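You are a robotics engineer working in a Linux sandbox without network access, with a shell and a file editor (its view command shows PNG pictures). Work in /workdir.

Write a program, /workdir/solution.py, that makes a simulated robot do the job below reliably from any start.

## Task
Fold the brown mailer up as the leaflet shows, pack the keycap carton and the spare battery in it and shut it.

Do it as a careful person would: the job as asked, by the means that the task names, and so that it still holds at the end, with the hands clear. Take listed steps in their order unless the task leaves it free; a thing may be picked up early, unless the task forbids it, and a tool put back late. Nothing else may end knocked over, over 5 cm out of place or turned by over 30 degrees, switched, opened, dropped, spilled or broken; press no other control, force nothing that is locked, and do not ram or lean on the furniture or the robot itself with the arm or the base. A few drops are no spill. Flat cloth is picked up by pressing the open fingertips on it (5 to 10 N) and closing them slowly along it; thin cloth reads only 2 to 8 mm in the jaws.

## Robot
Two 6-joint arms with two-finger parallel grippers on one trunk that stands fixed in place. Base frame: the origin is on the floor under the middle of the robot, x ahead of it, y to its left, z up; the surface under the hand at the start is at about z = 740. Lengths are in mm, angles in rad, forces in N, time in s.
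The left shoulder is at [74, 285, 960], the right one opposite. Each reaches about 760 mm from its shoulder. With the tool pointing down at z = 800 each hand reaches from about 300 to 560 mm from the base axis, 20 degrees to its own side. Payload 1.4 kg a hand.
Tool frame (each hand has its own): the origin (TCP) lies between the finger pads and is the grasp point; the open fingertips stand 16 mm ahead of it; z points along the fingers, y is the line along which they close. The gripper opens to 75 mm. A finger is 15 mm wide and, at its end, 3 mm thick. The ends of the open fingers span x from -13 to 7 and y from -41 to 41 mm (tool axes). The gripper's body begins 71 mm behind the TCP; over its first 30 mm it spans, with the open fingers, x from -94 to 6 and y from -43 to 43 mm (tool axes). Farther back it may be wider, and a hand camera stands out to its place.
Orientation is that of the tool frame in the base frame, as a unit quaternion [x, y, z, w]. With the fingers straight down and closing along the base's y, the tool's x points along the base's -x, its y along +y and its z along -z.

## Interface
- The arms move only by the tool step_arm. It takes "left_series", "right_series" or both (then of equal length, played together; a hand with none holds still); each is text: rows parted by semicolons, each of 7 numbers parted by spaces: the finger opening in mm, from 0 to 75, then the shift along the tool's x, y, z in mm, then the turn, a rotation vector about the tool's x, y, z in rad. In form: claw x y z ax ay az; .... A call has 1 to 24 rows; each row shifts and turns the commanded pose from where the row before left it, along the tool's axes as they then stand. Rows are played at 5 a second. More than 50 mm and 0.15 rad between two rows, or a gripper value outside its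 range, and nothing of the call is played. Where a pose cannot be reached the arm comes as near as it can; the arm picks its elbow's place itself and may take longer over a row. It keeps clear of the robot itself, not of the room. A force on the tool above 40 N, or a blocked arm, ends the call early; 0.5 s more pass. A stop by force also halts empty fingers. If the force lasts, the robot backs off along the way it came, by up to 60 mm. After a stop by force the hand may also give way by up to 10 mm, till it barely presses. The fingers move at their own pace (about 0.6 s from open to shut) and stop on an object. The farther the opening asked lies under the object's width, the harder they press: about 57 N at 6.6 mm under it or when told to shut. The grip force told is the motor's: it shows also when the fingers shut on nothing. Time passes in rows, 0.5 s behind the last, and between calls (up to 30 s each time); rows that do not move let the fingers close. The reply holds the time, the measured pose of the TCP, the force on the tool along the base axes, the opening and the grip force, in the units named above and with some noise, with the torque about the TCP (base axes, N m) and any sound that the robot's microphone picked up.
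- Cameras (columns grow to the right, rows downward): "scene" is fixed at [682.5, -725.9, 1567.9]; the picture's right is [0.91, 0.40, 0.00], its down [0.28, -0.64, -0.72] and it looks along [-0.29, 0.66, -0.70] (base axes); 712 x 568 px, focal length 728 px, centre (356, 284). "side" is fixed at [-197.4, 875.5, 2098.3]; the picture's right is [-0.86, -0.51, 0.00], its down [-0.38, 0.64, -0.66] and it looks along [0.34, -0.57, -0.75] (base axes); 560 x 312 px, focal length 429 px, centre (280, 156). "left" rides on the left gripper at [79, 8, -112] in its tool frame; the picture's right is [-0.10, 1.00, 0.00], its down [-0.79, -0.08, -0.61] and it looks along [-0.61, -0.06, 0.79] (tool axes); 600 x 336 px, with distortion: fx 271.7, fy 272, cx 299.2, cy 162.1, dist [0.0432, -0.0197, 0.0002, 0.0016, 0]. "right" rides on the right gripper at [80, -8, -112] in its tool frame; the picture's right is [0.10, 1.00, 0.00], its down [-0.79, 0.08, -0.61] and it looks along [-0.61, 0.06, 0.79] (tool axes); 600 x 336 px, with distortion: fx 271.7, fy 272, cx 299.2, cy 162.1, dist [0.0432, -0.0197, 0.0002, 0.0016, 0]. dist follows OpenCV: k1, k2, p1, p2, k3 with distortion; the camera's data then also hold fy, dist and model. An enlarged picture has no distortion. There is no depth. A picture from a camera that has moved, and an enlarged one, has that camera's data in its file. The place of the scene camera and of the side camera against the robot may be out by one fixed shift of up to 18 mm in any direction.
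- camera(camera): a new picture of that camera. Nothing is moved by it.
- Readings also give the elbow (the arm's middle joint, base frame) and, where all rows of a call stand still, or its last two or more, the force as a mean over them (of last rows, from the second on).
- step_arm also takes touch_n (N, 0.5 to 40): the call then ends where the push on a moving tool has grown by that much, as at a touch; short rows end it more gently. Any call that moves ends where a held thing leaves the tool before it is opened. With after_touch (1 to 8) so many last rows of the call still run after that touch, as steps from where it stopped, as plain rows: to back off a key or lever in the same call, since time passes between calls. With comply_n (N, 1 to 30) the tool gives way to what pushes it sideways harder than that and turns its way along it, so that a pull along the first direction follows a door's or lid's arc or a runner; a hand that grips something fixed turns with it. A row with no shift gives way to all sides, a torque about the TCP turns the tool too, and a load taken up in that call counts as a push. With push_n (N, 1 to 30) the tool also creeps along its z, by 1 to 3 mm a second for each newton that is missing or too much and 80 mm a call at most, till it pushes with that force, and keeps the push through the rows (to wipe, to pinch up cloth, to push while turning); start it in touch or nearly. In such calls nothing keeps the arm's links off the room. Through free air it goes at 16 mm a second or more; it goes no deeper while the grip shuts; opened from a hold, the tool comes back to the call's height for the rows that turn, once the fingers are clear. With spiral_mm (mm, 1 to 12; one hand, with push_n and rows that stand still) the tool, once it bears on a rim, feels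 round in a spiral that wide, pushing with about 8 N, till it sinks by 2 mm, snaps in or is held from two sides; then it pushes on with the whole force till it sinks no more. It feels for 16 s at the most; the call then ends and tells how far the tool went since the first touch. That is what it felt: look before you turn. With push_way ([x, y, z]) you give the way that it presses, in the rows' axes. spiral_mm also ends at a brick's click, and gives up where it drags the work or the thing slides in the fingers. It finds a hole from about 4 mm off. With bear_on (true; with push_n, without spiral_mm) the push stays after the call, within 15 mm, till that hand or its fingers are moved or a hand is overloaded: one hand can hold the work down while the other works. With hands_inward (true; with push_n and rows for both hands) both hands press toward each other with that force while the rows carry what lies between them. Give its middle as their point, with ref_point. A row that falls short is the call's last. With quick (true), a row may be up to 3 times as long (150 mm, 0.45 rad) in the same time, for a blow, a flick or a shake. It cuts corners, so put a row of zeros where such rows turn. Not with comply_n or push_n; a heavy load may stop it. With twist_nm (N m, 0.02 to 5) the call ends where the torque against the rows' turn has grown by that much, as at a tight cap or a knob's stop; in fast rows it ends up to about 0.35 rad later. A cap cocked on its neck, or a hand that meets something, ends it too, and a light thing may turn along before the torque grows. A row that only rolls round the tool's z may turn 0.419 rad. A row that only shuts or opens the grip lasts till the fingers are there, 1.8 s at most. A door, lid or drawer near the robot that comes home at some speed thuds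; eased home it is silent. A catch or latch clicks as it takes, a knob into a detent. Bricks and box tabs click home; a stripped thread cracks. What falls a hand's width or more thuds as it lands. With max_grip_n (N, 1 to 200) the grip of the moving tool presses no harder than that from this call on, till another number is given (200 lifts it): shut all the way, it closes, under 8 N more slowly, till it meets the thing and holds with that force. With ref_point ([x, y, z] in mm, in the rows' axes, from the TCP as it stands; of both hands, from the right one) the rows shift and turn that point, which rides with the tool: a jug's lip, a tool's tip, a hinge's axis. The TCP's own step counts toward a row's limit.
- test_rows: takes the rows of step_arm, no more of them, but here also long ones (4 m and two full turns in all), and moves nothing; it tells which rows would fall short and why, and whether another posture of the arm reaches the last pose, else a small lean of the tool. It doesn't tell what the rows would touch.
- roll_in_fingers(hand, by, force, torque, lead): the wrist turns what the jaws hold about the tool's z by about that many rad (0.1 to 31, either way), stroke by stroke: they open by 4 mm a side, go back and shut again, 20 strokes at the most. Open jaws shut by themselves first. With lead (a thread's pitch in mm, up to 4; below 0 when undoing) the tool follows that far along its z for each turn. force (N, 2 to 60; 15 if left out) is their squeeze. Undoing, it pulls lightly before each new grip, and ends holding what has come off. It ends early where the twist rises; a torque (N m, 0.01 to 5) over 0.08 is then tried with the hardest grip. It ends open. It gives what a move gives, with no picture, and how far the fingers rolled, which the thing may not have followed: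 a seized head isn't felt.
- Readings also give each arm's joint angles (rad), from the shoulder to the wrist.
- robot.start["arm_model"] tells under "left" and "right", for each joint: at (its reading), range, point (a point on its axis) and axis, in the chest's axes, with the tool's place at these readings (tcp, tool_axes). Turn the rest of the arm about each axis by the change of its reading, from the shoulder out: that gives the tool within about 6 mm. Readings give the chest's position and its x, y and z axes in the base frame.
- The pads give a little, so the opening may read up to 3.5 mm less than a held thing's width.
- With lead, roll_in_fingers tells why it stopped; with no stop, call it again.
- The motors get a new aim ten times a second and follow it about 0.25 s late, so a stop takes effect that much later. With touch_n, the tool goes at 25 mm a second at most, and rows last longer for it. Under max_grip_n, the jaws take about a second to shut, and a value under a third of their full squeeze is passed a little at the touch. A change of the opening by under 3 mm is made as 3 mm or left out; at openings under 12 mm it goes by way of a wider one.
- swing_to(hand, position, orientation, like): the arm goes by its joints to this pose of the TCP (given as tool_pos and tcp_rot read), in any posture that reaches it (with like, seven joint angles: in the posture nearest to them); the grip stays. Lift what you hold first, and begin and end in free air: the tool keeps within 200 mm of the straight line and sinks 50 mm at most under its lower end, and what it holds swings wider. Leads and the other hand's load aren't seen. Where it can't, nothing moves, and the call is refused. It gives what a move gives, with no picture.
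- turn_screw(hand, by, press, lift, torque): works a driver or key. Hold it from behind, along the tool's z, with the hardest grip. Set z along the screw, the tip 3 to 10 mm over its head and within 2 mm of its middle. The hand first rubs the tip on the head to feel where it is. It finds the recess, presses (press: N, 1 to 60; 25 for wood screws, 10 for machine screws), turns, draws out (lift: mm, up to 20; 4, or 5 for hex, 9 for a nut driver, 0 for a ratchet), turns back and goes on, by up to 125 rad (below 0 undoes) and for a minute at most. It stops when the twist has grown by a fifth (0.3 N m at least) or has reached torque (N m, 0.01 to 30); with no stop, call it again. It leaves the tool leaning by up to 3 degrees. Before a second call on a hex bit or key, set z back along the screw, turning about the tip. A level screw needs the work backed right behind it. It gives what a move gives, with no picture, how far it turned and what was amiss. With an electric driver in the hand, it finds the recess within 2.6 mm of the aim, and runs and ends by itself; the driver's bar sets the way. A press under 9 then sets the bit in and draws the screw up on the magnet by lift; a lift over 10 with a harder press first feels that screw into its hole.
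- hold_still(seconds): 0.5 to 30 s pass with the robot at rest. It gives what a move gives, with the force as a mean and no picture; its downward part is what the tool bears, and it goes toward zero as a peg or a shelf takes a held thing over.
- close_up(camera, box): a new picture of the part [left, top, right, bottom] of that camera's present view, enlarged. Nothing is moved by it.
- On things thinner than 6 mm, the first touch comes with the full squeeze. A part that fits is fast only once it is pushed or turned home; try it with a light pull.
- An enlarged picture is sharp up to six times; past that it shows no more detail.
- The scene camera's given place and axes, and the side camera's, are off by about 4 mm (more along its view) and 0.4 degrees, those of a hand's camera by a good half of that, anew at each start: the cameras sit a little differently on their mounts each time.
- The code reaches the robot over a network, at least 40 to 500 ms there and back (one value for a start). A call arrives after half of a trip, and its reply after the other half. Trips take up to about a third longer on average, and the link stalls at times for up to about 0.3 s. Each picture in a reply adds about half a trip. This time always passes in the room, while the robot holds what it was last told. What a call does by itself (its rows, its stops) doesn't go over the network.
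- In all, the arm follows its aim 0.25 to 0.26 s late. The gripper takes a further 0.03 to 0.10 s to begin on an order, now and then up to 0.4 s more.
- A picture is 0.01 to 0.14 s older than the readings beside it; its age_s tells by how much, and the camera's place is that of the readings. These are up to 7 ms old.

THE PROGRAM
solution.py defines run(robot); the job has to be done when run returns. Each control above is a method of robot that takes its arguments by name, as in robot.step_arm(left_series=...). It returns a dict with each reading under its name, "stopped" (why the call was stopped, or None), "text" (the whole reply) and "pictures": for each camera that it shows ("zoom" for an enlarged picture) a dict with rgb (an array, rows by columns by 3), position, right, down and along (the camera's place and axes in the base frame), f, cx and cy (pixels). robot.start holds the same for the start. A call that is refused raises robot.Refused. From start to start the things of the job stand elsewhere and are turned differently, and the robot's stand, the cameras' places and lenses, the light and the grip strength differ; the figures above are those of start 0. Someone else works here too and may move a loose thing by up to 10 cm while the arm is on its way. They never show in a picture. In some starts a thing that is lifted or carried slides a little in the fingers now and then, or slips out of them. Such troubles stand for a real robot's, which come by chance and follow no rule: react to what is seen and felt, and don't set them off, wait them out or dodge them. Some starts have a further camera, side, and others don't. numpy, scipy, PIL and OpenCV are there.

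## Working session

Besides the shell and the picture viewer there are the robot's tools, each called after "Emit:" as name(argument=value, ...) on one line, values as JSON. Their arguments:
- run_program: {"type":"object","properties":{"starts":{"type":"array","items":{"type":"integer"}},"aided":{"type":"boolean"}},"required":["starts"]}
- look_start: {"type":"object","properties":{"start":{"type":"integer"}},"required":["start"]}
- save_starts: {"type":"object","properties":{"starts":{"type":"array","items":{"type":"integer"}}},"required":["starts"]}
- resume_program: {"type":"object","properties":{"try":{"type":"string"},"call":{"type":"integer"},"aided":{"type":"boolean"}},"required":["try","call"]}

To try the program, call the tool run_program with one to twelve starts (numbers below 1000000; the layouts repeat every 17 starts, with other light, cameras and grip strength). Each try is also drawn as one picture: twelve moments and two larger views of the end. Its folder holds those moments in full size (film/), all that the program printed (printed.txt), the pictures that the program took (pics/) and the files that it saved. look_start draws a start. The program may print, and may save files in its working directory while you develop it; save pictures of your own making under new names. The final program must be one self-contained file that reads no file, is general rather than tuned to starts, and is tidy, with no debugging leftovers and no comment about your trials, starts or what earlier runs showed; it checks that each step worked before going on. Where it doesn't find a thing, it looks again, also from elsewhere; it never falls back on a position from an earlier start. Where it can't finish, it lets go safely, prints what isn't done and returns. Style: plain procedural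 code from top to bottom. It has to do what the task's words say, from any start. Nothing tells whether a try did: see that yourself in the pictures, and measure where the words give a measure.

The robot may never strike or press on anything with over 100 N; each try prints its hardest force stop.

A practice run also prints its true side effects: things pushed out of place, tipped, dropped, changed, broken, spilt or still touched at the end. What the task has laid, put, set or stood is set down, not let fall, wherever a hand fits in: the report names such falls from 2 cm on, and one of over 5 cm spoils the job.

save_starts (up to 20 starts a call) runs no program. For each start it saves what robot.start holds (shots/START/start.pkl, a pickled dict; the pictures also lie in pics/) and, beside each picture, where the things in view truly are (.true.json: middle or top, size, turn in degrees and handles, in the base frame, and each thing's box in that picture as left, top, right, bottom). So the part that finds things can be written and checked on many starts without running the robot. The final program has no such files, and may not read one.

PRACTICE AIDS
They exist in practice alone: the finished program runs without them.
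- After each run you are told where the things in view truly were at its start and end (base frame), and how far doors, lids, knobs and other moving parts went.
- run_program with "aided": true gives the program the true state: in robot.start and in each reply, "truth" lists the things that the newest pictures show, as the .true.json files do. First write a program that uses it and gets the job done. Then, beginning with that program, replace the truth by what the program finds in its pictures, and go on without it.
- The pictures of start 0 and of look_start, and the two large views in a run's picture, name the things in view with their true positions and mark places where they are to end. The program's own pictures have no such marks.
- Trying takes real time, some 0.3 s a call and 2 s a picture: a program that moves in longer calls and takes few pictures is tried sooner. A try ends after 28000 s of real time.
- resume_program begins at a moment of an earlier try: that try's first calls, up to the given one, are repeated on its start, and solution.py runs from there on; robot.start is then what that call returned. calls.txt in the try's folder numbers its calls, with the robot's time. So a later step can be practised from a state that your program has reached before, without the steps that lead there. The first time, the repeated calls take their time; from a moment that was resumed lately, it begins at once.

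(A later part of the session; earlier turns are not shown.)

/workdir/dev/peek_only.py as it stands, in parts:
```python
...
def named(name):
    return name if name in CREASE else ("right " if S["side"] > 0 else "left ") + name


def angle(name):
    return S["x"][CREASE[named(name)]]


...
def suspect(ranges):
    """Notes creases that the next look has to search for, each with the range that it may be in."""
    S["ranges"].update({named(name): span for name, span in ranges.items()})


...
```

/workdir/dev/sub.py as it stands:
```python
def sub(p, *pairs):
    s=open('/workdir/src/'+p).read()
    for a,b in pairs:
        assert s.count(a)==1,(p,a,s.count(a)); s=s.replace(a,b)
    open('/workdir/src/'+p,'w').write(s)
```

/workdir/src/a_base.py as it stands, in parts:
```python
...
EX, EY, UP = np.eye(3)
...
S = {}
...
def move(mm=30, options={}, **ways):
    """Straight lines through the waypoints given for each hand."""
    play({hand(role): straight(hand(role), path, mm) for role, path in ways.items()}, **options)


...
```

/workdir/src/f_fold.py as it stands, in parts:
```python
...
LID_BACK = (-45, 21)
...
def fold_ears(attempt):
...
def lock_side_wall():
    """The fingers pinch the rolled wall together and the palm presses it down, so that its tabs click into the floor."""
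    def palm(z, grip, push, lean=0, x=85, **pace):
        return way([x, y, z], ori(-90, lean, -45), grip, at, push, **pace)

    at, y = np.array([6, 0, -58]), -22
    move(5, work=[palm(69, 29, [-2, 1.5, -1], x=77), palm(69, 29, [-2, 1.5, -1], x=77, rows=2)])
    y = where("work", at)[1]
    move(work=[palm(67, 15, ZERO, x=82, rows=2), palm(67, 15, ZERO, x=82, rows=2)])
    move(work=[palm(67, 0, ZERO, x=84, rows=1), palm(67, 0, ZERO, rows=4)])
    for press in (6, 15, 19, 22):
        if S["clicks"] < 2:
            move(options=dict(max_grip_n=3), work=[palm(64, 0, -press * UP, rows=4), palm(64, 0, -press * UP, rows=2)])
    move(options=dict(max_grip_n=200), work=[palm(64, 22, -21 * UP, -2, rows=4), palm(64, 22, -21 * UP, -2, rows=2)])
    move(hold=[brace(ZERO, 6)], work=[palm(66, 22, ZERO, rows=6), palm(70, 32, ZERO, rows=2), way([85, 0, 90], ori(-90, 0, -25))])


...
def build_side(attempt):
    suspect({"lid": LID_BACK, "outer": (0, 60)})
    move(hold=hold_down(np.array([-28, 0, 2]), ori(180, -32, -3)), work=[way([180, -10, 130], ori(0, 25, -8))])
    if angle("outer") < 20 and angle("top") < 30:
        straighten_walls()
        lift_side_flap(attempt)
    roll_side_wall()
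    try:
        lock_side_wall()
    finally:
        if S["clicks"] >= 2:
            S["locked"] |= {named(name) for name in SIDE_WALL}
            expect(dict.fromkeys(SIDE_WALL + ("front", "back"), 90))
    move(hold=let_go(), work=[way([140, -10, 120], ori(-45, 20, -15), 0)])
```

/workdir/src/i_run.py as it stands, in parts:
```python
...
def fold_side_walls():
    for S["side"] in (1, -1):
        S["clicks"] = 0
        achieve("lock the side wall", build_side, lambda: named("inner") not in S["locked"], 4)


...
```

```bash
cd /workdir && python3 - <<'E'
exec(open('dev/sub.py').read())
sub('f_fold.py',
('''    move(options=dict(max_grip_n=200), work=[palm(64, 22, -21 * UP, -2, rows=4), palm(64, 22, -21 * UP, -2, rows=2)])
''','''    presses = (12, 12, 21, 21) if S["clicks"] >= 2 else (21, 21, 21)
    move(options=dict(max_grip_n=200), work=[palm(64, 22, -press * UP, -2, rows=3) for press in presses])
'''),
('''    suspect({"lid": LID_BACK, "outer": (0, 60)})
    move(hold''','''    if angle("outer") < 20 and min(angle("front ear"), angle("back ear")) < 62:
        return fold_ears(attempt)
    suspect({"lid": LID_BACK, "outer": (0, 60), "front ear": (-15, 120), "back ear": (-15, 120)})
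    move(hold'''))
sub('i_run.py',('''named("inner") not in S["locked"], 4)''','''named("inner") not in S["locked"], 5)'''))
E
bash dev/mk.sh 'FIX=0'; cat src/e_table.py src/g_pack.py
```

```text
1960 solution.py
# ---------------------------------------------------------------- the table, and sliding the mailer on it

MIDDLE = np.array([0.0, 55.0, 0.0])
OUTLINE = np.c_[RIM[::4, 1:3], 0 * RIM[::4, 0]]


def map_table(views):
    """Notes for each place how far it is from the table's end, and from what stands on its far side."""
    grid, wood, seen = table_grid(0, 5), 0, 0
    for view in views:
        tint, ok = top_view(view, view["tint"], grid)
        wood, seen = wood + ok * (tint > 0.75 * np.median(view["tint"][(view["tint"] > 0.3) & ~view["dark"]])), seen + ok
    _, patch, stats, _ = cv2.connectedComponentsWithStats(((wood <= seen / 2) | (wood < 2)).astype(np.uint8))
    free = (patch == 0) | (stats[patch, cv2.CC_STAT_AREA] < 600)
    for name, mask in (("support", free), ("room", free | (grid[..., 0] < 560))):
        S[name] = 5 * cv2.distanceTransform(mask.astype(np.uint8), cv2.DIST_L2, 5)


def margin(name, points):
    cells = np.clip(np.round((points[..., :2] + [0, 750]) / 5).astype(int), 0, np.array(S[name].shape) - 1)
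    return S[name][cells[..., 0], cells[..., 1]]


def work_place(wanted, borne):
    """How far from the wanted pose, and at which pose, the table bears these points of the mailer."""
    poses = pose_grid(np.array(wanted, float), np.arange(-100, 101, 5), np.arange(-15, 16, 5))
    lacking = np.maximum(15 - margin("support", carry_all(np.c_[borne, np.zeros(len(borne))], ZERO, poses)), 0).sum(1)
    cost = np.linalg.norm((poses - wanted) * [3, 1, 8], axis=1) + 20 * lacking
    return cost.min(), poses[cost.argmin()]


def next_stroke(pose, goal):
    """The next pose on the way: the blank is turned where there is room for it, a part of the turn at a time."""
    here, there = carry(MIDDLE, ZERO, pose), carry(MIDDLE, ZERO, goal)
    left = wrap(goal[2] - pose[2])
    if abs(left) > 20:
        places = table_grid(-TABLE, 10).reshape(-1, 3)
        lacking = 3 * np.maximum(250 - margin("room", places), 0) + 10 * np.maximum(150 - margin("support", places), 0)
        there = places[(np.linalg.norm(places - there, axis=1) + lacking).argmin()]
        left *= (np.linalg.norm(there - here) < 50) / np.ceil(abs(left) / 40)
    middle = here + (there - here) / np.ceil(np.linalg.norm(there - here) / 160 + 1e-6)
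    return np.r_[(middle - turn(UP, pose[2] + left) @ MIDDLE)[:2], pose[2] + left]


def swept_places(pose, goals):
    """Where the blank's outline passes on its way through the goals."""
    poses = [pose]
    for goal in goals:
        for _ in range(8):
            poses += list(np.linspace(poses[-1], next_stroke(poses[-1], goal), 5))
    return carry_all(OUTLINE, ZERO, np.array(poses)).reshape(-1, 3)


def slide_points(pose, goal):
    """For each hand its finished side wall's top to press on, or else flat card: far out, in easy reach and with room to skid."""
    flat = cv2.erode(FACES[(CARRIED * abs(S["x"][BOX + 3:])).max(1) < 8].max(0), np.ones((35, 35)))
    rows, columns = np.nonzero(flat[::5, ::5])
    points = np.c_[5 * columns - 230, 5 * rows - 130, np.full(len(rows), TABLE + 2)]
    path, chosen = carry_all(points, ZERO, np.linspace(pose, goal, 5)), {}
    overshoot = cKDTree(points).query((path[2] - [*pose[:2], 0]) @ turn(UP, pose[2]))[0]
    for h, out in zip(HANDS, (1, -1)):
        far = np.maximum(np.linalg.norm(path[..., :2] - S["arm"][h]["points"][0, :2], axis=2) - 420, 0)
        awkward = far + np.maximum(260 - path[..., 0], 0) + 4 * np.maximum(20 - margin("support", path), 0)
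        chosen[h] = points[(out * path[..., 1] - 3 * awkward - 1.5 * overshoot).min(0).argmax()]
        if h + " inner" in S["locked"]:
            chosen[h] = np.array([-85 * out, -10, TABLE + 64])
    return chosen


def slide_stroke(goal):
    """Both hands slide the card to the goal, the one with the longer way pressing harder; then they make up for their lag."""
    pose, R = S["x"][BOX:BOX + 3].copy(), {"left": ori(90, 0, 20), "right": ori(-90, 0, -20)}
    steps = np.linspace(pose, goal, int(np.linalg.norm((goal - pose) * [1, 1, 3]) / 6) + 4)
    paths = {h: carry_all(point[None], ZERO, steps)[:, 0] for h, point in slide_points(pose, goal).items()}
    swing(**{h: spot(paths[h][0] + 60 * UP, R[h], 0) for h in HANDS})
    move(**{h: [spot(path[0] + 10 * UP, R[h]), spot(path[0], R[h], mm=5), spot(path[0], R[h], push=-4 * UP, rows=2)]
            for h, path in paths.items()})
    lengths, ways, press = {h: np.linalg.norm(path[-1] - path[0]) for h, path in paths.items()}, {}, {}
    for h in HANDS:
        path = paths[h] = paths[h] + tip(h) - paths[h][0]
        press[h] = 6 + 7 * lengths[h] / max(lengths.values())
        ways[h] = [spot(path[0], R[h], push=-press[h] * UP, rows=3)]
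        for i, (a, b) in enumerate(zip(path, path[1:]), 1):
            drag = 0.42 * (b - a) / (np.linalg.norm(b - a) + 0.1)
            ways[h].append(spot(b, R[h], push=press[h] * (drag - UP), rows=3 if i == 1 else 1))
    for _ in range(4):
        move(**ways)
        lags = {h: (paths[h][-1] - tip(h)) * [1, 1, 0] for h in HANDS}
        if max(map(np.linalg.norm, lags.values())) < 4:
            break
        ways = {h: [dict(ways[h][-1], p=ways[h][-1]["p"] + np.clip(lags[h], -15, 15), rows=3)] for h in HANDS}
    move(**{h: [spot(tip(h), R[h], push=-press[h] * UP, rows=3), spot(tip(h), R[h]), spot(tip(h) + 60 * UP, R[h])] for h in HANDS})


def slide_mailer(goal, slack=1):
    """Brings the mailer to its work place, and back there when it has strayed, unless a raised flap or wing is in the way."""
    slack, S["place"] = slack * (1.9 if S["locked"] else 1), goal
    for _ in range(16):
        pose = S["x"][BOX:BOX + 3]
        raised = any(angle(h + part) > 20 and h + part not in S["locked"] for h in HANDS for part in (" outer", " wing"))
        if raised or np.linalg.norm(pose[:2] - goal[:2]) < 8 * slack and abs(wrap(pose[2] - goal[2])) < 2.5 * slack:
            break
        aim = next_stroke(pose, goal)
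        use_frame([*aim[:2], -90] if abs(wrap(aim[2] + 90)) > 15 else aim)
        try:
            slide_stroke(aim)
            S["x"][BOX:BOX + 3] = aim
            rest()
        except Trouble as trouble:
            print("sliding the mailer: %s" % trouble)
            come_away()
        suspect({name: (angle(name) - 18, angle(name) + 9) for name in ("front", "back", "lid") if abs(angle(name)) > 8})
        find_mailer()
    use_frame()
    if not raised and np.linalg.norm(wrap(S["x"][BOX:BOX + 3] - goal, np.array([2000, 2000, 360])) * [1, 1, 2]) > 45:
        raise Trouble("could not slide the mailer within reach")


# ---------------------------------------------------------------- packing

PACKER = {"battery": "left", "carton": "right"}
LEANS = {"battery": (22, 32), "carton": (0, 22, 32)}
LOOKING = np.array([15, 0, -90])
# Balls that hold the hand with some room to spare: middle in the tool's axes, and radius.
BALLS = np.array([(0, -35, 0, 25), (0, 35, 0, 25), (-20, -35, -45, 40), (-20, 35, -45, 40), (-68, -20, -88, 52), (-68, 20, -88, 52),
                  (-12, -20, -88, 48), (-12, 20, -88, 48), (-44, 0, -160, 60), (35, 0, -122, 30), (85, 0, -122, 42)])


def packing(name, lean):
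    """The tool's axes in the mailer's frame for setting the thing down in it."""
    return ori(-90, -10, -lean) if name == "battery" else ori(0, lean)


def in_mailer(name):
    """The thing's middle, how far it reaches from there along X and Y, and its yaw, in the mailer's frame."""
    pose = S["x"][BOX:BOX + 3]
    yaw = S[name][2] - pose[2]
    return carry(np.r_[S[name][:2], 0], pose, ZERO)[:2], abs(turn(UP, yaw))[:2, :2] @ ITEMS[name][:2] / 2, yaw


def inside(name):
    return bool(S["locked"]) and (abs(in_mailer(name)[0]) < [85, 54]).all()


def crowding(h, postures):
    """For each of these joint angles, how deep the hand's balls reach into the mailer's standing parts or the robot's trunk."""
    (Q, t), (panels, rows, columns) = panel_poses(S["x"]), np.nonzero(FACES[:, ::8, ::8])
    card = np.einsum("nij,nj->ni", Q[panels], np.c_[8 * columns - 230, 8 * rows - 130, 0 * rows]) + t[panels]
    balls = np.array([p + BALLS[:, :3] @ R.T for p, R in (fk(h, q) for q in postures)])
    to_card = cKDTree(card[card[:, 2] > min(TABLE + 10, card[:, 2].max() - 1)]).query(balls)[0] + 100 * (card[:, 2].max() < TABLE + 10)
    to_trunk = np.linalg.norm(np.maximum(abs(balls) - [148, 405, 835], 0), axis=2)
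    to_foot = np.linalg.norm(balls[..., :2] - S["arm"][h]["points"][0, :2], axis=2) - 45
    return np.maximum(BALLS[:, 3] - np.min([to_card, to_trunk, to_foot], axis=0), 0).max(1)


def go_round(h, w):
    """Swings a hand to a waypoint on the least bent way that keeps it clear of the mailer."""
    out, options = EY * (1 if h == "left" else -1), []
    for bulge in (ZERO, 50 * out, 100 * out, 150 * out, 80 * out - 60 * EX, 40 * EX + 80 * out):
        track = arc(h, w, bulge)
        options.append(((crowding(h, [row[0] for row in track]) ** 2).mean() + np.linalg.norm(bulge) / 50, track))
    play({h: min(options, key=lambda option: option[0])[1]})


def awkward(h, p, R):
    """How far the arm falls short of this pose, or the hand would come too near to something."""
    q, miss = posture(h, spot(p + 15 * unit((p - S["arm"][h]["points"][0]) * [1, 1, 0]), R))
    return miss + crowding(h, [posture(h, spot(p, R))[0]])[0] + abs(q[5]) + 30 * max(0, abs(q[5]) - 1.9)


def from_above(name, pose, leans=(-20, 0, 22, 32, 45)):
    """The tool's axes and lean for a grasp across the thing, if possible with a lean that it can be packed with."""
    h, place, options = PACKER[name], np.r_[pose[:2], TABLE + 3], []
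    for lean in leans:
        for end in (heading(pose[2]), -heading(pose[2])):
            R = tilt(frame(-UP, end), end, lean)
            trouble = max(awkward(h, p, R) for p in (place, place + R @ LOOKING))
            options.append((trouble + 4 * (lean not in LEANS[name]) + abs(lean) / 10, R, lean))
    return min(options, key=lambda option: option[0])[1:]


def grasp(name):
    if not inside(name):
        return from_above(name, S[name])
    lean = LEANS[name][0]
    return turn(UP, wrap(in_mailer(name)[2] - 90 * (name == "battery"), 180)) @ way(ZERO, packing(name, lean))["R"], lean


def look_around(name):
    """Looks for a thing over its hand's half of the table."""
    h, views = PACKER[name], []
    out = 1 if h == "left" else -1
    for x, y, roll in ((330, 380, 90), (300, 300, 180), (400, 300, 180), (300, 280, -90), (330, 260, 90)):
        go_round(h, spot([x, y * out, TABLE + 200], ori(roll * out), 0))
        views += [photograph(h), whole_scene()]
        pose = find_item(views, name)
        if pose is not None:
            return pose
    raise Trouble("the %s is nowhere to be seen" % name)


def locate(name):
    """Brings the open hand over the thing and measures where it lies now."""
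    h = PACKER[name]
    swing(hold=way([-210, -20, 145], ori(195, -20, -5)))
    for _ in range(4):
        R, believed, base = grasp(name)[0], S[name], FLOOR * inside(name)
        go_round(h, spot([*believed[:2], TABLE] + R @ LOOKING, R, 75))
        views = look() if base else [photograph(h)]
        pose, clarity = fit_item(views, name, believed, base)
        clear = clarity > (0.3 if base else 0.45)
        if not clear:
            pose = find_item(views, name, base)
        S[name] = look_around(name) if pose is None else pose
        if clear and np.linalg.norm(pose[:2] - believed[:2]) < 15 and abs(wrap(pose[2] - believed[2], 180)) < 15:
            return
    raise Trouble("the %s does not show clearly" % name)


def held(name):
    return abs(gap(PACKER[name]) + 1 - ITEMS[name][1]) < 4


def check_held(name):
    if not held(name):
        raise Trouble("the %s is not in the fingers" % name)


def pick_up(name):
    """Gives the height of the fingertips over the thing's underside, and the hand's lean."""
    locate(name)
    h, (R, lean) = PACKER[name], grasp(name)
    z, place = 3 + 6.5 * abs(R[2, 0]), np.r_[S[name][:2], TABLE + FLOOR * inside(name)]
    opening = ITEMS[name][1] + (11 if inside(name) else 25)
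    move(**{h: [spot(place + 75 * UP, R, opening)]})
    floor, place = place[2], place + settle(h, spot(place + 32 * UP, R))
    move(**{h: [spot(place + z * UP, R, mm=8)]})
    if tip(h)[2] > floor + z + 7:
        raise Trouble("a finger came down on the %s" % name)
    move(options=dict(max_grip_n=20), **{h: [spot(place + z * UP, R, 0, rows=7)]})
    check_held(name)
    S["carrying"] = name
    move(**{h: [spot(place + (z + 12) * UP, R, mm=5)]})
    check_held(name)
    return z, lean


def set_down(name, place, R, lift):
    h = PACKER[name]
    aim = place + settle(h, spot(place + 8 * UP, R))
    move(**{h: [spot(aim - UP, R, mm=4)]})
    check_held(name)
    if tip(h)[2] > place[2] + 16:
        raise Trouble("the %s has come down on something" % name)
    S["carrying"], S[name] = None, np.r_[place[:2], np.degrees(np.arctan2(R[1, 1], R[0, 1])) + 90]
    move(**{h: [spot(aim - UP, R, ITEMS[name][1] + 6, rows=4), spot(aim + 35 * UP, R, mm=10), spot(aim + lift, R)]})


def handle(name, step, done):
    """Moves a thing until it is seen to lie as it should; one that got away is looked for and taken again."""
    h, seen = PACKER[name], True
    S["side"] = 1 if h == "right" else -1
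    for _ in range(10):
        if seen and done(name):
            return
        try:
            if not seen:
                locate(name)
            if not done(name):
                step(name)
            seen = True
            go_round(h, way([150, -20, 145], ori(-15, 14, -5), 0))
            rest()
        except Trouble as trouble:
            print("moving the %s: %s" % (name, trouble))
            carried, S["carrying"], seen = S["carrying"], None, False
            if carried and held(name):
                recover()
            else:
                S[name][:2] = tip(h)[:2] if carried else S[name][:2]
                come_away()
        find_mailer()
    raise Trouble("could not put the %s in its place" % name)


def clearance(name, places):
    return cKDTree(S["swept"][:, :2]).query(places[..., :2])[0] - ITEMS[name][0] / 2


def spare_place(name):
    """A place well on the table and within the hand's reach, where the blank and the fingers will not come."""
    places, base = table_grid(0, 10).reshape(-1, 3), S["arm"][PACKER[name]]["points"][0, :2]
    lacking = [55 - clearance(name, places), 1.5 * (80 - margin("support", places)), 340 - places[:, 0],
               0.7 * (np.linalg.norm(places[:, :2] - base, axis=1) - 470)]
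    return places[(np.linalg.norm(places[:, :2] - [370, 1.1 * base[1]], axis=1) + (np.maximum(lacking, 0) ** 2).sum(0)).argmin()]


def out_of_the_way(name):
    return clearance(name, S[name]) > 22 or np.linalg.norm(S[name][:2] - spare_place(name)[:2]) < 20


def put_aside(name, taken=None):
    h, place, (z, lean) = PACKER[name], spare_place(name), taken or pick_up(name)
    R = from_above(name, np.r_[place[:2], 0], [lean])[0]
    go_round(h, spot(place + (z + 20) * UP, R))
    set_down(name, place + z * UP, R, R @ LOOKING)
    locate(name)


def packed(name):
    """The thing lies clear of where the wings and the tuck come down, and the battery leaves room for the carton."""
    middle, half, _ = in_mailer(name)
    return (middle - half > [-73, -44]).all() and (middle + half < [-24 if name == "battery" else 73, 53]).all()


def pack(name):
    """The battery goes crosswise at the left end, the carton lengthwise beside it."""
    slide_mailer(S["place"], 1.7)
    h, was_inside = PACKER[name], inside(name)
    x, last_x, y = (48, 48.5, 4) if name == "battery" else ((S["filled to"] + 78) / 2, S["filled to"] + 46, 2)
    z, lean = pick_up(name)
    if lean not in LEANS[name]:
        return put_aside(name, (z, lean))
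    R, slid = packing(name, lean), ZERO
    if not was_inside:
        go_round(h, way([235, -10, z + 20], R))
        move(work=[way([185, -10, z + 20], R), way([170, -10, z + 90], R), way([x, y - 4, z + 90], R)])
        check_held(name)
        seen, clarity = fit_item([look()[HANDS.index(h)]], name, tip(h), tip(h)[2] - TABLE - z)
        use_frame()
        along = work_axes() @ (EY if name == "battery" else EX)
        slid = along * np.clip((seen[:2] - tip(h)[:2]) @ along[:2], -20, 20) * (clarity > 0.3)
    above, goal = way([x, y, z], R), way([last_x, y, z + FLOOR], R)
    for height in (28, 11) if was_inside else (85, 28, 11):
        settle(h, dict(above, p=above["p"] - slid + height * UP))
    set_down(name, goal["p"] - slid, goal["R"], work_axes() @ [0, -8, 90])
    S[name] = fit_item(look(), name, goal["p"], FLOOR)[0]
```

Emit:
run_program(starts=[126,127,128,129,130,131,132,133,134,135,136,137], aided=true)

```text
start 126: the program ran to its end; ended at 714 s after 402 calls; force stops 1, the hardest at 40 N; side effects: none; picture: runs/120_start126/film.png
truly, at the start (base frame, mm): brown mailer middle [460.0, 38.0, 741.0], turned -42.0 degrees; keycap carton middle [408.0, -300.0, 748.0], turned -119.0 degrees; brown mailer inside top [462.0, 41.0, 743.0], turned -42.0 degrees; spare battery middle [399.0, 402.0, 749.0], turned 17.0 degrees; brown mailer front wall middle [403.0, -24.0, 741.0], turned to 0.0 degrees (shut 90.0, open 0.0); brown mailer left front ear middle [323.0, 50.0, 741.0], turned to -0.0 degrees (shut 90.0, open 0.0); brown mailer right front ear middle [484.0, -97.0, 741.0], turned to -0.0 degrees (shut 90.0, open 0.0); brown mailer left inner wall middle [322.0, 163.0, 741.0], turned to 0.0 degrees (shut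 90.0, open 0.0); brown mailer left wall top middle [347.0, 141.0, 741.0], turned to 0.0 degrees (shut 90.0, open 0.0); brown mailer left outer wall middle [372.0, 118.0, 741.0], turned to -0.0 degrees (shut 90.0, open 0.0); brown mailer left back ear middle [435.0, 172.0, 741.0], turned to 0.0 degrees (shut 90.0, open 0.0); brown mailer right outer wall middle [548.0, -42.0, 741.0], turned to -0.0 degrees (shut 90.0, open 0.0); brown mailer right wall top middle [573.0, -65.0, 741.0], turned to 0.0 degrees (shut 90.0, open 0.0); brown mailer back wall middle [517.0, 100.0, 741.0], turned to -0.0 degrees (shut 90.0, open 0.0); brown mailer left lid wing middle [499.0, 229.0, 741.0], turned to 0.0 degrees (shut 90.0, open 0.0); brown mailer right inner wall middle [597.0, -87.0, 741.0], turned to 0.0 degrees (shut 90.0, open 0.0)
truly, at the end (base frame, mm): brown mailer middle [363.0, -3.0, 741.0], turned -94.0 degrees; keycap carton middle [367.0, -22.0, 751.0], turned -94.0 degrees; brown mailer inside top [367.0, -3.0, 743.0], turned -94.0 degrees; spare battery middle [366.0, 47.0, 752.0], turned -2.0 degrees; brown mailer right wall top middle [357.0, -88.0, 803.0], turned to 90.0 degrees (shut 90.0, open 0.0); brown mailer left wall top middle [369.0, 82.0, 803.0], turned to 89.4 degrees (shut 90.0, open 0.0); brown mailer right lid wing middle [359.0, -80.0, 778.0], turned to 91.1 degrees (shut 90.0, open 0.0); brown mailer right outer wall middle [357.0, -92.0, 772.0], turned to 89.5 degrees (shut 90.0, open 0.0); brown mailer left lid wing middle [370.0, 73.0, 778.0], turned to 90.5 degrees (shut 90.0, open 0.0); brown mailer right inner wall middle [357.0, -84.0, 773.0], turned to 89.3 degrees (shut 90.0, open 0.0); brown mailer left outer wall middle [369.0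, 85.0, 772.0], turned to 89.5 degrees (shut 90.0, open 0.0); brown mailer left front ear middle [339.0, 84.0, 771.0], turned to 89.5 degrees (shut 90.0, open 0.0); brown mailer left inner wall middle [369.0, 78.0, 773.0], turned to 89.9 degrees (shut 90.0, open 0.0); brown mailer right front ear middle [327.0, -86.0, 771.0], turned to 89.5 degrees (shut 90.0, open 0.0); brown mailer right back ear middle [387.0, -90.0, 770.0], turned to 89.5 degrees (shut 90.0, open 0.0); brown mailer left back ear middle [399.0, 80.0, 770.0], turned to 89.5 degrees (shut 90.0, open 0.0)
truly, parts that move: brown mailer front wall turns from 90 (shut) to 0 (open) degrees: 0 at the start, -0.5 to 146.8 on the way, 89.4 at the end; brown mailer left front ear turns from 90 (shut) to 0 (open) degrees: -0 at the start, -27.9 to 160.6 on the way, 89.5 at the end; brown mailer right front ear turns from 90 (shut) to 0 (open) degrees: -0 at the start, -27.9 to 162.3 on the way, 89.5 at the end; brown mailer left inner wall turns from 90 (shut) to 0 (open) degrees: 0 at the start, 0 to 109.3 on the way, 89.9 at the end; brown mailer left wall top turns from 90 (shut) to 0 (open) degrees: 0 at the start, -0.2 to 99.1 on the way, 89.4 at the end; brown mailer left outer wall turns from 90 (shut) to 0 (open) degrees: -0 at the start, -0.1 to 90.4 on the way, 89.5 at the end; brown mailer left back ear turns from 90 (shut) to 0 (open) degrees: 0 at the start, -27.9 to 156.1 on the way, 89.5 at the end; brown mailer right outer wall turns from 90 (shut) to 0 (open) degrees: -0 at the start, -0.1 to 90.5 on the way, 89.5 at the end

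start 127: the program ran to its end; ended at 635 s after 361 calls; force stops 0; side effects: none; picture: runs/120_start127/film.png
truly, at the start (base frame, mm): brown mailer middle [402.0, -9.0, 741.0], turned -105.0 degrees; keycap carton middle [391.0, -317.0, 748.0], turned 59.0 degrees; brown mailer inside top [406.0, -10.0, 743.0], turned -105.0 degrees; spare battery middle [389.0, 332.0, 749.0], turned -72.0 degrees; brown mailer right front ear middle [294.0, -93.0, 741.0], turned to -0.0 degrees (shut 90.0, open 0.0); brown mailer left front ear middle [350.0, 117.0, 741.0], turned to -0.0 degrees (shut 90.0, open 0.0); brown mailer right wall top middle [363.0, -157.0, 741.0], turned to 0.0 degrees (shut 90.0, open 0.0); brown mailer right outer wall middle [372.0, -124.0, 741.0], turned to -0.0 degrees (shut 90.0, open 0.0); brown mailer right inner wall middle [355.0, -189.0, 741.0], turned to 0.0 degrees (shut 90.0, open 0.0); brown mailer front wall middle [321.0, 13.0, 741.0], turned to 0.0 degrees (shut 90.0, open 0.0); brown mailer left outer wall middle [433.0, 106.0, 741.0], turned to -0.0 degrees (shut 90.0, open 0.0); brown mailer left wall top middle [441.0, 139.0, 741.0], turned to 0.0 degrees (shut 90.0, open 0.0); brown mailer left inner wall middle [450.0, 171.0, 741.0], turned to 0.0 degrees (shut 90.0, open 0.0); brown mailer right back ear middle [455.0, -135.0, 741.0], turned to 0.0 degrees (shut 90.0, open 0.0); brown mailer back wall middle [484.0, -30.0, 741.0], turned to -0.0 degrees (shut 90.0, open 0.0); brown mailer left back ear middle [511.0, 75.0, 741.0], turned to 0.0 degrees (shut 90.0, open 0.0)
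truly, at the end (base frame, mm): brown mailer middle [371.0, 6.0, 741.0], turned -93.0 degrees; keycap carton middle [374.0, -12.0, 751.0], turned 87.0 degrees; brown mailer inside top [375.0, 6.0, 743.0], turned -93.0 degrees; spare battery middle [379.0, 57.0, 752.0], turned -2.0 degrees; brown mailer left wall top middle [375.0, 91.0, 802.0], turned to 90.5 degrees (shut 90.0, open 0.0); brown mailer right wall top middle [367.0, -79.0, 803.0], turned to 89.6 degrees (shut 90.0, open 0.0); brown mailer left lid wing middle [376.0, 83.0, 778.0], turned to 90.7 degrees (shut 90.0, open 0.0); brown mailer right lid wing middle [368.0, -71.0, 778.0], turned to 89.4 degrees (shut 90.0, open 0.0); brown mailer left outer wall middle [375.0, 95.0, 772.0], turned to 89.5 degrees (shut 90.0, open 0.0); brown mailer left front ear middle [345.0, 93.0, 771.0], turned to 89.5 degrees (shut 90.0, open 0.0); brown mailer right outer wall middle [366.0, -82.0, 772.0], turned to 89.5 degrees (shut 90.0, open 0.0); brown mailer left inner wall middle [375.0, 88.0, 772.0], turned to 88.8 degrees (shut 90.0, open 0.0); brown mailer right inner wall middle [367.0, -75.0, 773.0], turned to 89.8 degrees (shut 90.0, open 0.0); brown mailer right front ear middle [336.0, -77.0, 771.0], turned to 89.5 degrees (shut 90.0, open 0.0); brown mailer right back ear middle [396.0, -80.0, 770.0], turned to 89.5 degrees (shut 90.0, open 0.0); brown mailer left back ear middle [405.0, 90.0, 770.0], turned to 89.5 degrees (shut 90.0, open 0.0)
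truly, parts that move: brown mailer right front ear turns from 90 (shut) to 0 (open) degrees: -0 at the start, -27.9 to 166.3 on the way, 89.5 at the end; brown mailer left front ear turns from 90 (shut) to 0 (open) degrees: -0 at the start, -27.9 to 162.7 on the way, 89.5 at the end; brown mailer right wall top turns from 90 (shut) to 0 (open) degrees: 0 at the start, -0.3 to 96.6 on the way, 89.6 at the end; brown mailer right outer wall turns from 90 (shut) to 0 (open) degrees: -0 at the start, -0.1 to 90.5 on the way, 89.5 at the end; brown mailer right inner wall turns from 90 (shut) to 0 (open) degrees: 0 at the start, 0 to 111.8 on the way, 89.8 at the end; brown mailer front wall turns from 90 (shut) to 0 (open) degrees: 0 at the start, 0 to 146.7 on the way, 89.4 at the end; brown mailer left outer wall turns from 90 (shut) to 0 (open) degrees: -0 at the start, -0 to 90.5 on the way, 89.5 at the end; brown mailer left wall top turns from 90 (shut) to 0 (open) degrees: 0 at the start, -0.3 to 98.9 on the way, 90.5 at the end

start 128: the program ran to its end; ended at 705 s after 397 calls; force stops 2, the hardest at 40 N; side effects: none; picture: runs/120_start128/film.png
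truly, at the start (base frame, mm): brown mailer middle [355.0, -53.0, 741.0], turned -68.0 degrees; keycap carton middle [447.0, -461.0, 748.0], turned 133.0 degrees; brown mailer inside top [359.0, -52.0, 743.0], turned -68.0 degrees; spare battery middle [586.0, 277.0, 749.0], turned -61.0 degrees; brown mailer left wall top middle [299.0, 89.0, 741.0], turned to 0.0 degrees (shut 90.0, open 0.0); brown mailer left outer wall middle [311.0, 57.0, 741.0], turned to -0.0 degrees (shut 90.0, open 0.0); brown mailer left inner wall middle [286.0, 120.0, 741.0], turned to 0.0 degrees (shut 90.0, open 0.0); brown mailer left back ear middle [392.0, 79.0, 741.0], turned to 0.0 degrees (shut 90.0, open 0.0); brown mailer left front ear middle [238.0, 17.0, 741.0], turned to -0.0 degrees (shut 90.0, open 0.0); brown mailer right front ear middle [318.0, -185.0, 741.0], turned to -0.0 degrees (shut 90.0, open 0.0); brown mailer right wall top middle [412.0, -195.0, 741.0], turned to 0.0 degrees (shut 90.0, open 0.0); brown mailer right outer wall middle [399.0, -164.0, 741.0], turned to -0.0 degrees (shut 90.0, open 0.0); brown mailer right inner wall middle [424.0, -226.0, 741.0], turned to 0.0 degrees (shut 90.0, open 0.0); brown mailer left lid wing middle [474.0, 101.0, 741.0], turned to 0.0 degrees (shut 90.0, open 0.0); brown mailer back wall middle [434.0, -22.0, 741.0], turned to -0.0 degrees (shut 90.0, open 0.0); brown mailer front wall middle [277.0, -84.0, 741.0], turned to 0.0 degrees (shut 90.0, open 0.0)
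truly, at the end (base frame, mm): brown mailer middle [363.0, 11.0, 741.0], turned -96.0 degrees; keycap carton middle [368.0, -8.0, 751.0], turned -98.0 degrees; brown mailer inside top [367.0, 10.0, 743.0], turned -96.0 degrees; spare battery middle [371.0, 63.0, 752.0], turned -5.0 degrees; brown mailer left wall top middle [373.0, 95.0, 802.0], turned to 92.0 degrees (shut 90.0, open 0.0); brown mailer right wall top middle [354.0, -74.0, 803.0], turned to 89.2 degrees (shut 90.0, open 0.0); brown mailer left lid wing middle [373.0, 87.0, 778.0], turned to 90.0 degrees (shut 90.0, open 0.0); brown mailer right lid wing middle [356.0, -66.0, 778.0], turned to 89.7 degrees (shut 90.0, open 0.0); brown mailer left front ear middle [343.0, 99.0, 771.0], turned to 89.5 degrees (shut 90.0, open 0.0); brown mailer left outer wall middle [373.0, 99.0, 772.0], turned to 89.6 degrees (shut 90.0, open 0.0); brown mailer right outer wall middle [354.0, -77.0, 772.0], turned to 89.5 degrees (shut 90.0, open 0.0); brown mailer left inner wall middle [373.0, 92.0, 772.0], turned to 87.3 degrees (shut 90.0, open 0.0); brown mailer right inner wall middle [354.0, -70.0, 773.0], turned to 90.1 degrees (shut 90.0, open 0.0); brown mailer right front ear middle [324.0, -70.0, 771.0], turned to 89.5 degrees (shut 90.0, open 0.0); brown mailer right back ear middle [383.0, -77.0, 770.0], turned to 89.5 degrees (shut 90.0, open 0.0); brown mailer left back ear middle [402.0, 92.0, 770.0], turned to 89.5 degrees (shut 90.0, open 0.0)
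truly, parts that move: brown mailer left wall top turns from 90 (shut) to 0 (open) degrees: 0 at the start, -0.3 to 99.2 on the way, 92 at the end; brown mailer left outer wall turns from 90 (shut) to 0 (open) degrees: -0 at the start, -0.1 to 90.4 on the way, 89.6 at the end; brown mailer left inner wall turns from 90 (shut) to 0 (open) degrees: 0 at the start, 0 to 111.6 on the way, 87.3 at the end; brown mailer left back ear turns from 90 (shut) to 0 (open) degrees: 0 at the start, -27.5 to 153.1 on the way, 89.5 at the end; brown mailer left front ear turns from 90 (shut) to 0 (open) degrees: -0 at the start, -26 to 165.2 on the way, 89.5 at the end; brown mailer right front ear turns from 90 (shut) to 0 (open) degrees: -0 at the start, -26 to 161.7 on the way, 89.5 at the end; brown mailer right wall top turns from 90 (shut) to 0 (open) degrees: 0 at the start, -0.2 to 95.4 on the way, 89.2 at the end; brown mailer right outer wall turns from 90 (shut) to 0 (open) degrees: -0 at the start, -0.1 to 90.5 on the way, 89.5 at the end

start 129: the program ran to its end; ended at 635 s after 329 calls; force stops 0; side effects: spares box right side is still touched; spares box right inner is still touched; spares box front is still touched; picture: runs/120_start129/film.png
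truly, at the start (base frame, mm): brown mailer middle [520.0, 129.0, 741.0], turned 13.0 degrees; keycap carton middle [558.0, -89.0, 748.0], turned 154.0 degrees; brown mailer inside top [519.0, 133.0, 743.0], turned 13.0 degrees; spare battery middle [177.0, 440.0, 749.0], turned 56.0 degrees; brown mailer left lid wing middle [384.0, 270.0, 741.0], turned to 0.0 degrees (shut 90.0, open 0.0); brown mailer tuck flap middle [463.0, 369.0, 741.0], turned to -0.0 degrees (shut 90.0, open 0.0); brown mailer left back ear middle [395.0, 185.0, 741.0], turned to 0.0 degrees (shut 90.0, open 0.0); brown mailer lid middle [481.0, 292.0, 741.0], turned to -0.0 degrees (shut 90.0, open 0.0); brown mailer back wall middle [500.0, 212.0, 741.0], turned to -0.0 degrees (shut 90.0, open 0.0); brown mailer left wall top middle [371.0, 94.0, 741.0], turned to 0.0 degrees (shut 90.0, open 0.0); brown mailer left outer wall middle [404.0, 102.0, 741.0], turned to -0.0 degrees (shut 90.0, open 0.0); brown mailer left inner wall middle [339.0, 87.0, 741.0], turned to 0.0 degrees (shut 90.0, open 0.0); brown mailer right lid wing middle [578.0, 315.0, 741.0], turned to 0.0 degrees (shut 90.0, open 0.0); brown mailer right back ear middle [606.0, 235.0, 741.0], turned to 0.0 degrees (shut 90.0, open 0.0); brown mailer left front ear middle [433.0, 23.0, 741.0], turned to -0.0 degrees (shut 90.0, open 0.0); brown mailer front wall middle [539.0, 47.0, 741.0], turned to 0.0 degrees (shut 90.0, open 0.0)
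truly, at the end (base frame, mm): brown mailer middle [276.0, -190.0, 934.0], turned 2.0 degrees; keycap carton middle [615.0, -192.0, 748.0], turned 180.0 degrees; brown mailer inside top [276.0, -186.0, 933.0], turned 2.0 degrees; spare battery middle [177.0, 440.0, 749.0], turned 56.0 degrees; brown mailer right outer wall middle [356.0, -167.0, 975.0], turned to 90.4 degrees (shut 90.0, open 0.0); brown mailer right inner wall middle [347.0, -164.0, 976.0], turned to 120.5 degrees (shut 90.0, open 0.0); brown mailer right front ear middle [349.0, -192.0, 998.0], turned to 89.9 degrees (shut 90.0, open 0.0); brown mailer right wall top middle [348.0, -146.0, 998.0], turned to 53.0 degrees (shut 90.0, open 0.0); brown mailer right back ear middle [357.0, -138.0, 953.0], turned to 89.9 degrees (shut 90.0, open 0.0); brown mailer front wall middle [264.0, -215.0, 994.0], turned to 80.1 degrees (shut 90.0, open 0.0); brown mailer back wall middle [276.0, -125.0, 918.0], turned to 80.3 degrees (shut 90.0, open 0.0); brown mailer right lid wing middle [364.0, -48.0, 972.0], turned to 0.3 degrees (shut 90.0, open 0.0); brown mailer lid middle [267.0, -52.0, 952.0], turned to -22.6 degrees (shut 90.0, open 0.0); brown mailer left front ear middle [183.0, -198.0, 964.0], turned to 90.6 degrees (shut 90.0, open 0.0); brown mailer tuck flap middle [260.0, 24.0, 973.0], turned to -1.5 degrees (shut 90.0, open 0.0); brown mailer left back ear middle [184.0, -144.0, 916.0], turned to 72.7 degrees (shut 90.0, open 0.0)
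truly, parts that move: brown mailer left lid wing turns from 90 (shut) to 0 (open) degrees: 0 at the start, 0 to 8.5 on the way, 0.9 at the end; brown mailer tuck flap turns from 90 (shut) to 0 (open) degrees: -0 at the start, -1.5 to 3.5 on the way, -1.5 at the end; brown mailer left back ear turns from 90 (shut) to 0 (open) degrees: 0 at the start, -24.7 to 158.8 on the way, 72.7 at the end; brown mailer lid turns from 90 (shut) to 0 (open) degrees: -0 at the start, -41.8 to 13.7 on the way, -22.6 at the end; brown mailer back wall turns from 90 (shut) to 0 (open) degrees: -0 at the start, -5.7 to 145.3 on the way, 80.3 at the end; brown mailer left wall top turns from 90 (shut) to 0 (open) degrees: 0 at the start, -9 to 0.4 on the way, 0.1 at the end; brown mailer left outer wall turns from 90 (shut) to 0 (open) degrees: -0 at the start, -2.3 to 7 on the way, 0.3 at the end; brown mailer left inner wall turns from 90 (shut) to 0 (open) degrees: 0 at the start, -9.7 to 0.6 on the way, 0 at the end

start 130: the program ran to its end; ended at 790 s after 401 calls; force stops 0; side effects: none; picture: runs/120_start130/film.png
truly, at the start (base frame, mm): brown mailer middle [321.0, -63.0, 741.0], turned -106.0 degrees; keycap carton middle [354.0, -374.0, 748.0], turned 54.0 degrees; brown mailer inside top [325.0, -64.0, 743.0], turned -106.0 degrees; spare battery middle [235.0, 229.0, 749.0], turned -121.0 degrees; brown mailer left front ear middle [270.0, 64.0, 741.0], turned to -0.0 degrees (shut 90.0, open 0.0); brown mailer front wall middle [240.0, -40.0, 741.0], turned to 0.0 degrees (shut 90.0, open 0.0); brown mailer left outer wall middle [353.0, 52.0, 741.0], turned to -0.0 degrees (shut 90.0, open 0.0); brown mailer left wall top middle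 [362.0, 84.0, 741.0], turned to 0.0 degrees (shut 90.0, open 0.0); brown mailer right back ear middle [372.0, -190.0, 741.0], turned to 0.0 degrees (shut 90.0, open 0.0); brown mailer right inner wall middle [271.0, -242.0, 741.0], turned to 0.0 degrees (shut 90.0, open 0.0); brown mailer right lid wing middle [456.0, -204.0, 741.0], turned to 0.0 degrees (shut 90.0, open 0.0); brown mailer left inner wall middle [371.0, 117.0, 741.0], turned to 0.0 degrees (shut 90.0, open 0.0); brown mailer right wall top middle [280.0, -210.0, 741.0], turned to 0.0 degrees (shut 90.0, open 0.0); brown mailer right outer wall middle [289.0, -177.0, 741.0], turned to -0.0 degrees (shut 90.0, open 0.0); brown mailer left back ear middle [431.0, 20.0, 741.0], turned to 0.0 degrees (shut 90.0, open 0.0); brown mailer back wall middle [403.0, -86.0, 741.0], turned to -0.0 degrees (shut 90.0, open 0.0)
truly, at the end (base frame, mm): brown mailer middle [378.0, 10.0, 741.0], turned -91.0 degrees; keycap carton middle [382.0, -8.0, 751.0], turned 89.0 degrees; brown mailer inside top [382.0, 10.0, 743.0], turned -91.0 degrees; spare battery middle [379.0, 62.0, 752.0], turned -179.0 degrees; brown mailer left wall top middle [379.0, 95.0, 803.0], turned to 89.8 degrees (shut 90.0, open 0.0); brown mailer right wall top middle [377.0, -75.0, 803.0], turned to 89.9 degrees (shut 90.0, open 0.0); brown mailer left lid wing middle [380.0, 87.0, 778.0], turned to 90.4 degrees (shut 90.0, open 0.0); brown mailer right lid wing middle [378.0, -67.0, 778.0], turned to 90.8 degrees (shut 90.0, open 0.0); brown mailer left outer wall middle [379.0, 98.0, 772.0], turned to 89.5 degrees (shut 90.0, open 0.0); brown mailer left front ear middle [348.0, 95.0, 771.0], turned to 89.5 degrees (shut 90.0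, open 0.0); brown mailer left inner wall middle [379.0, 91.0, 773.0], turned to 89.5 degrees (shut 90.0, open 0.0); brown mailer right outer wall middle [377.0, -79.0, 772.0], turned to 89.5 degrees (shut 90.0, open 0.0); brown mailer right front ear middle [347.0, -75.0, 771.0], turned to 89.5 degrees (shut 90.0, open 0.0); brown mailer right inner wall middle [377.0, -72.0, 773.0], turned to 89.4 degrees (shut 90.0, open 0.0); brown mailer left back ear middle [409.0, 95.0, 770.0], turned to 89.5 degrees (shut 90.0, open 0.0); brown mailer right back ear middle [407.0, -76.0, 770.0], turned to 89.5 degrees (shut 90.0, open 0.0)
truly, parts that move: brown mailer left front ear turns from 90 (shut) to 0 (open) degrees: -0 at the start, -25.9 to 162.1 on the way, 89.5 at the end; brown mailer front wall turns from 90 (shut) to 0 (open) degrees: 0 at the start, 0 to 145.7 on the way, 89.4 at the end; brown mailer left outer wall turns from 90 (shut) to 0 (open) degrees: -0 at the start, -0 to 90.4 on the way, 89.5 at the end; brown mailer left wall top turns from 90 (shut) to 0 (open) degrees: 0 at the start, -0.2 to 99 on the way, 89.8 at the end; brown mailer right back ear turns from 90 (shut) to 0 (open) degrees: 0 at the start, -28 to 158.2 on the way, 89.5 at the end; brown mailer right inner wall turns from 90 (shut) to 0 (open) degrees: 0 at the start, 0 to 110.8 on the way, 89.4 at the end; brown mailer right lid wing turns from 90 (shut) to 0 (open) degrees: 0 at the start, -0.3 to 158.8 on the way, 90.8 at the end; brown mailer left inner wall turns from 90 (shut) to 0 (open) degrees: 0 at the start, 0 to 107.5 on the way, 89.5 at the end

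start 131: the program ran to its end; ended at 702 s after 395 calls; force stops 1, the hardest at 40 N; side effects: none; picture: runs/120_start131/film.png
truly, at the start (base frame, mm): brown mailer middle [503.0, -194.0, 741.0], turned 7.0 degrees; keycap carton middle [546.0, -409.0, 748.0], turned -132.0 degrees; brown mailer inside top [503.0, -190.0, 743.0], turned 7.0 degrees; spare battery middle [499.0, 344.0, 749.0], turned 18.0 degrees; test card middle [130.0, 590.0, 850.0], turned 3.0 degrees; brown mailer left front ear middle [406.0, -290.0, 741.0], turned to -0.0 degrees (shut 90.0, open 0.0); brown mailer left inner wall middle [319.0, -217.0, 741.0], turned to -0.0 degrees (shut 90.0, open 0.0); brown mailer left wall top middle [352.0, -213.0, 741.0], turned to -0.0 degrees (shut 90.0, open 0.0); brown mailer left outer wall middle [385.0, -209.0, 741.0], turned to -0.0 degrees (shut 90.0, open 0.0); pass stamp middle [0.0, 690.0, 889.0], turned 0.0 degrees
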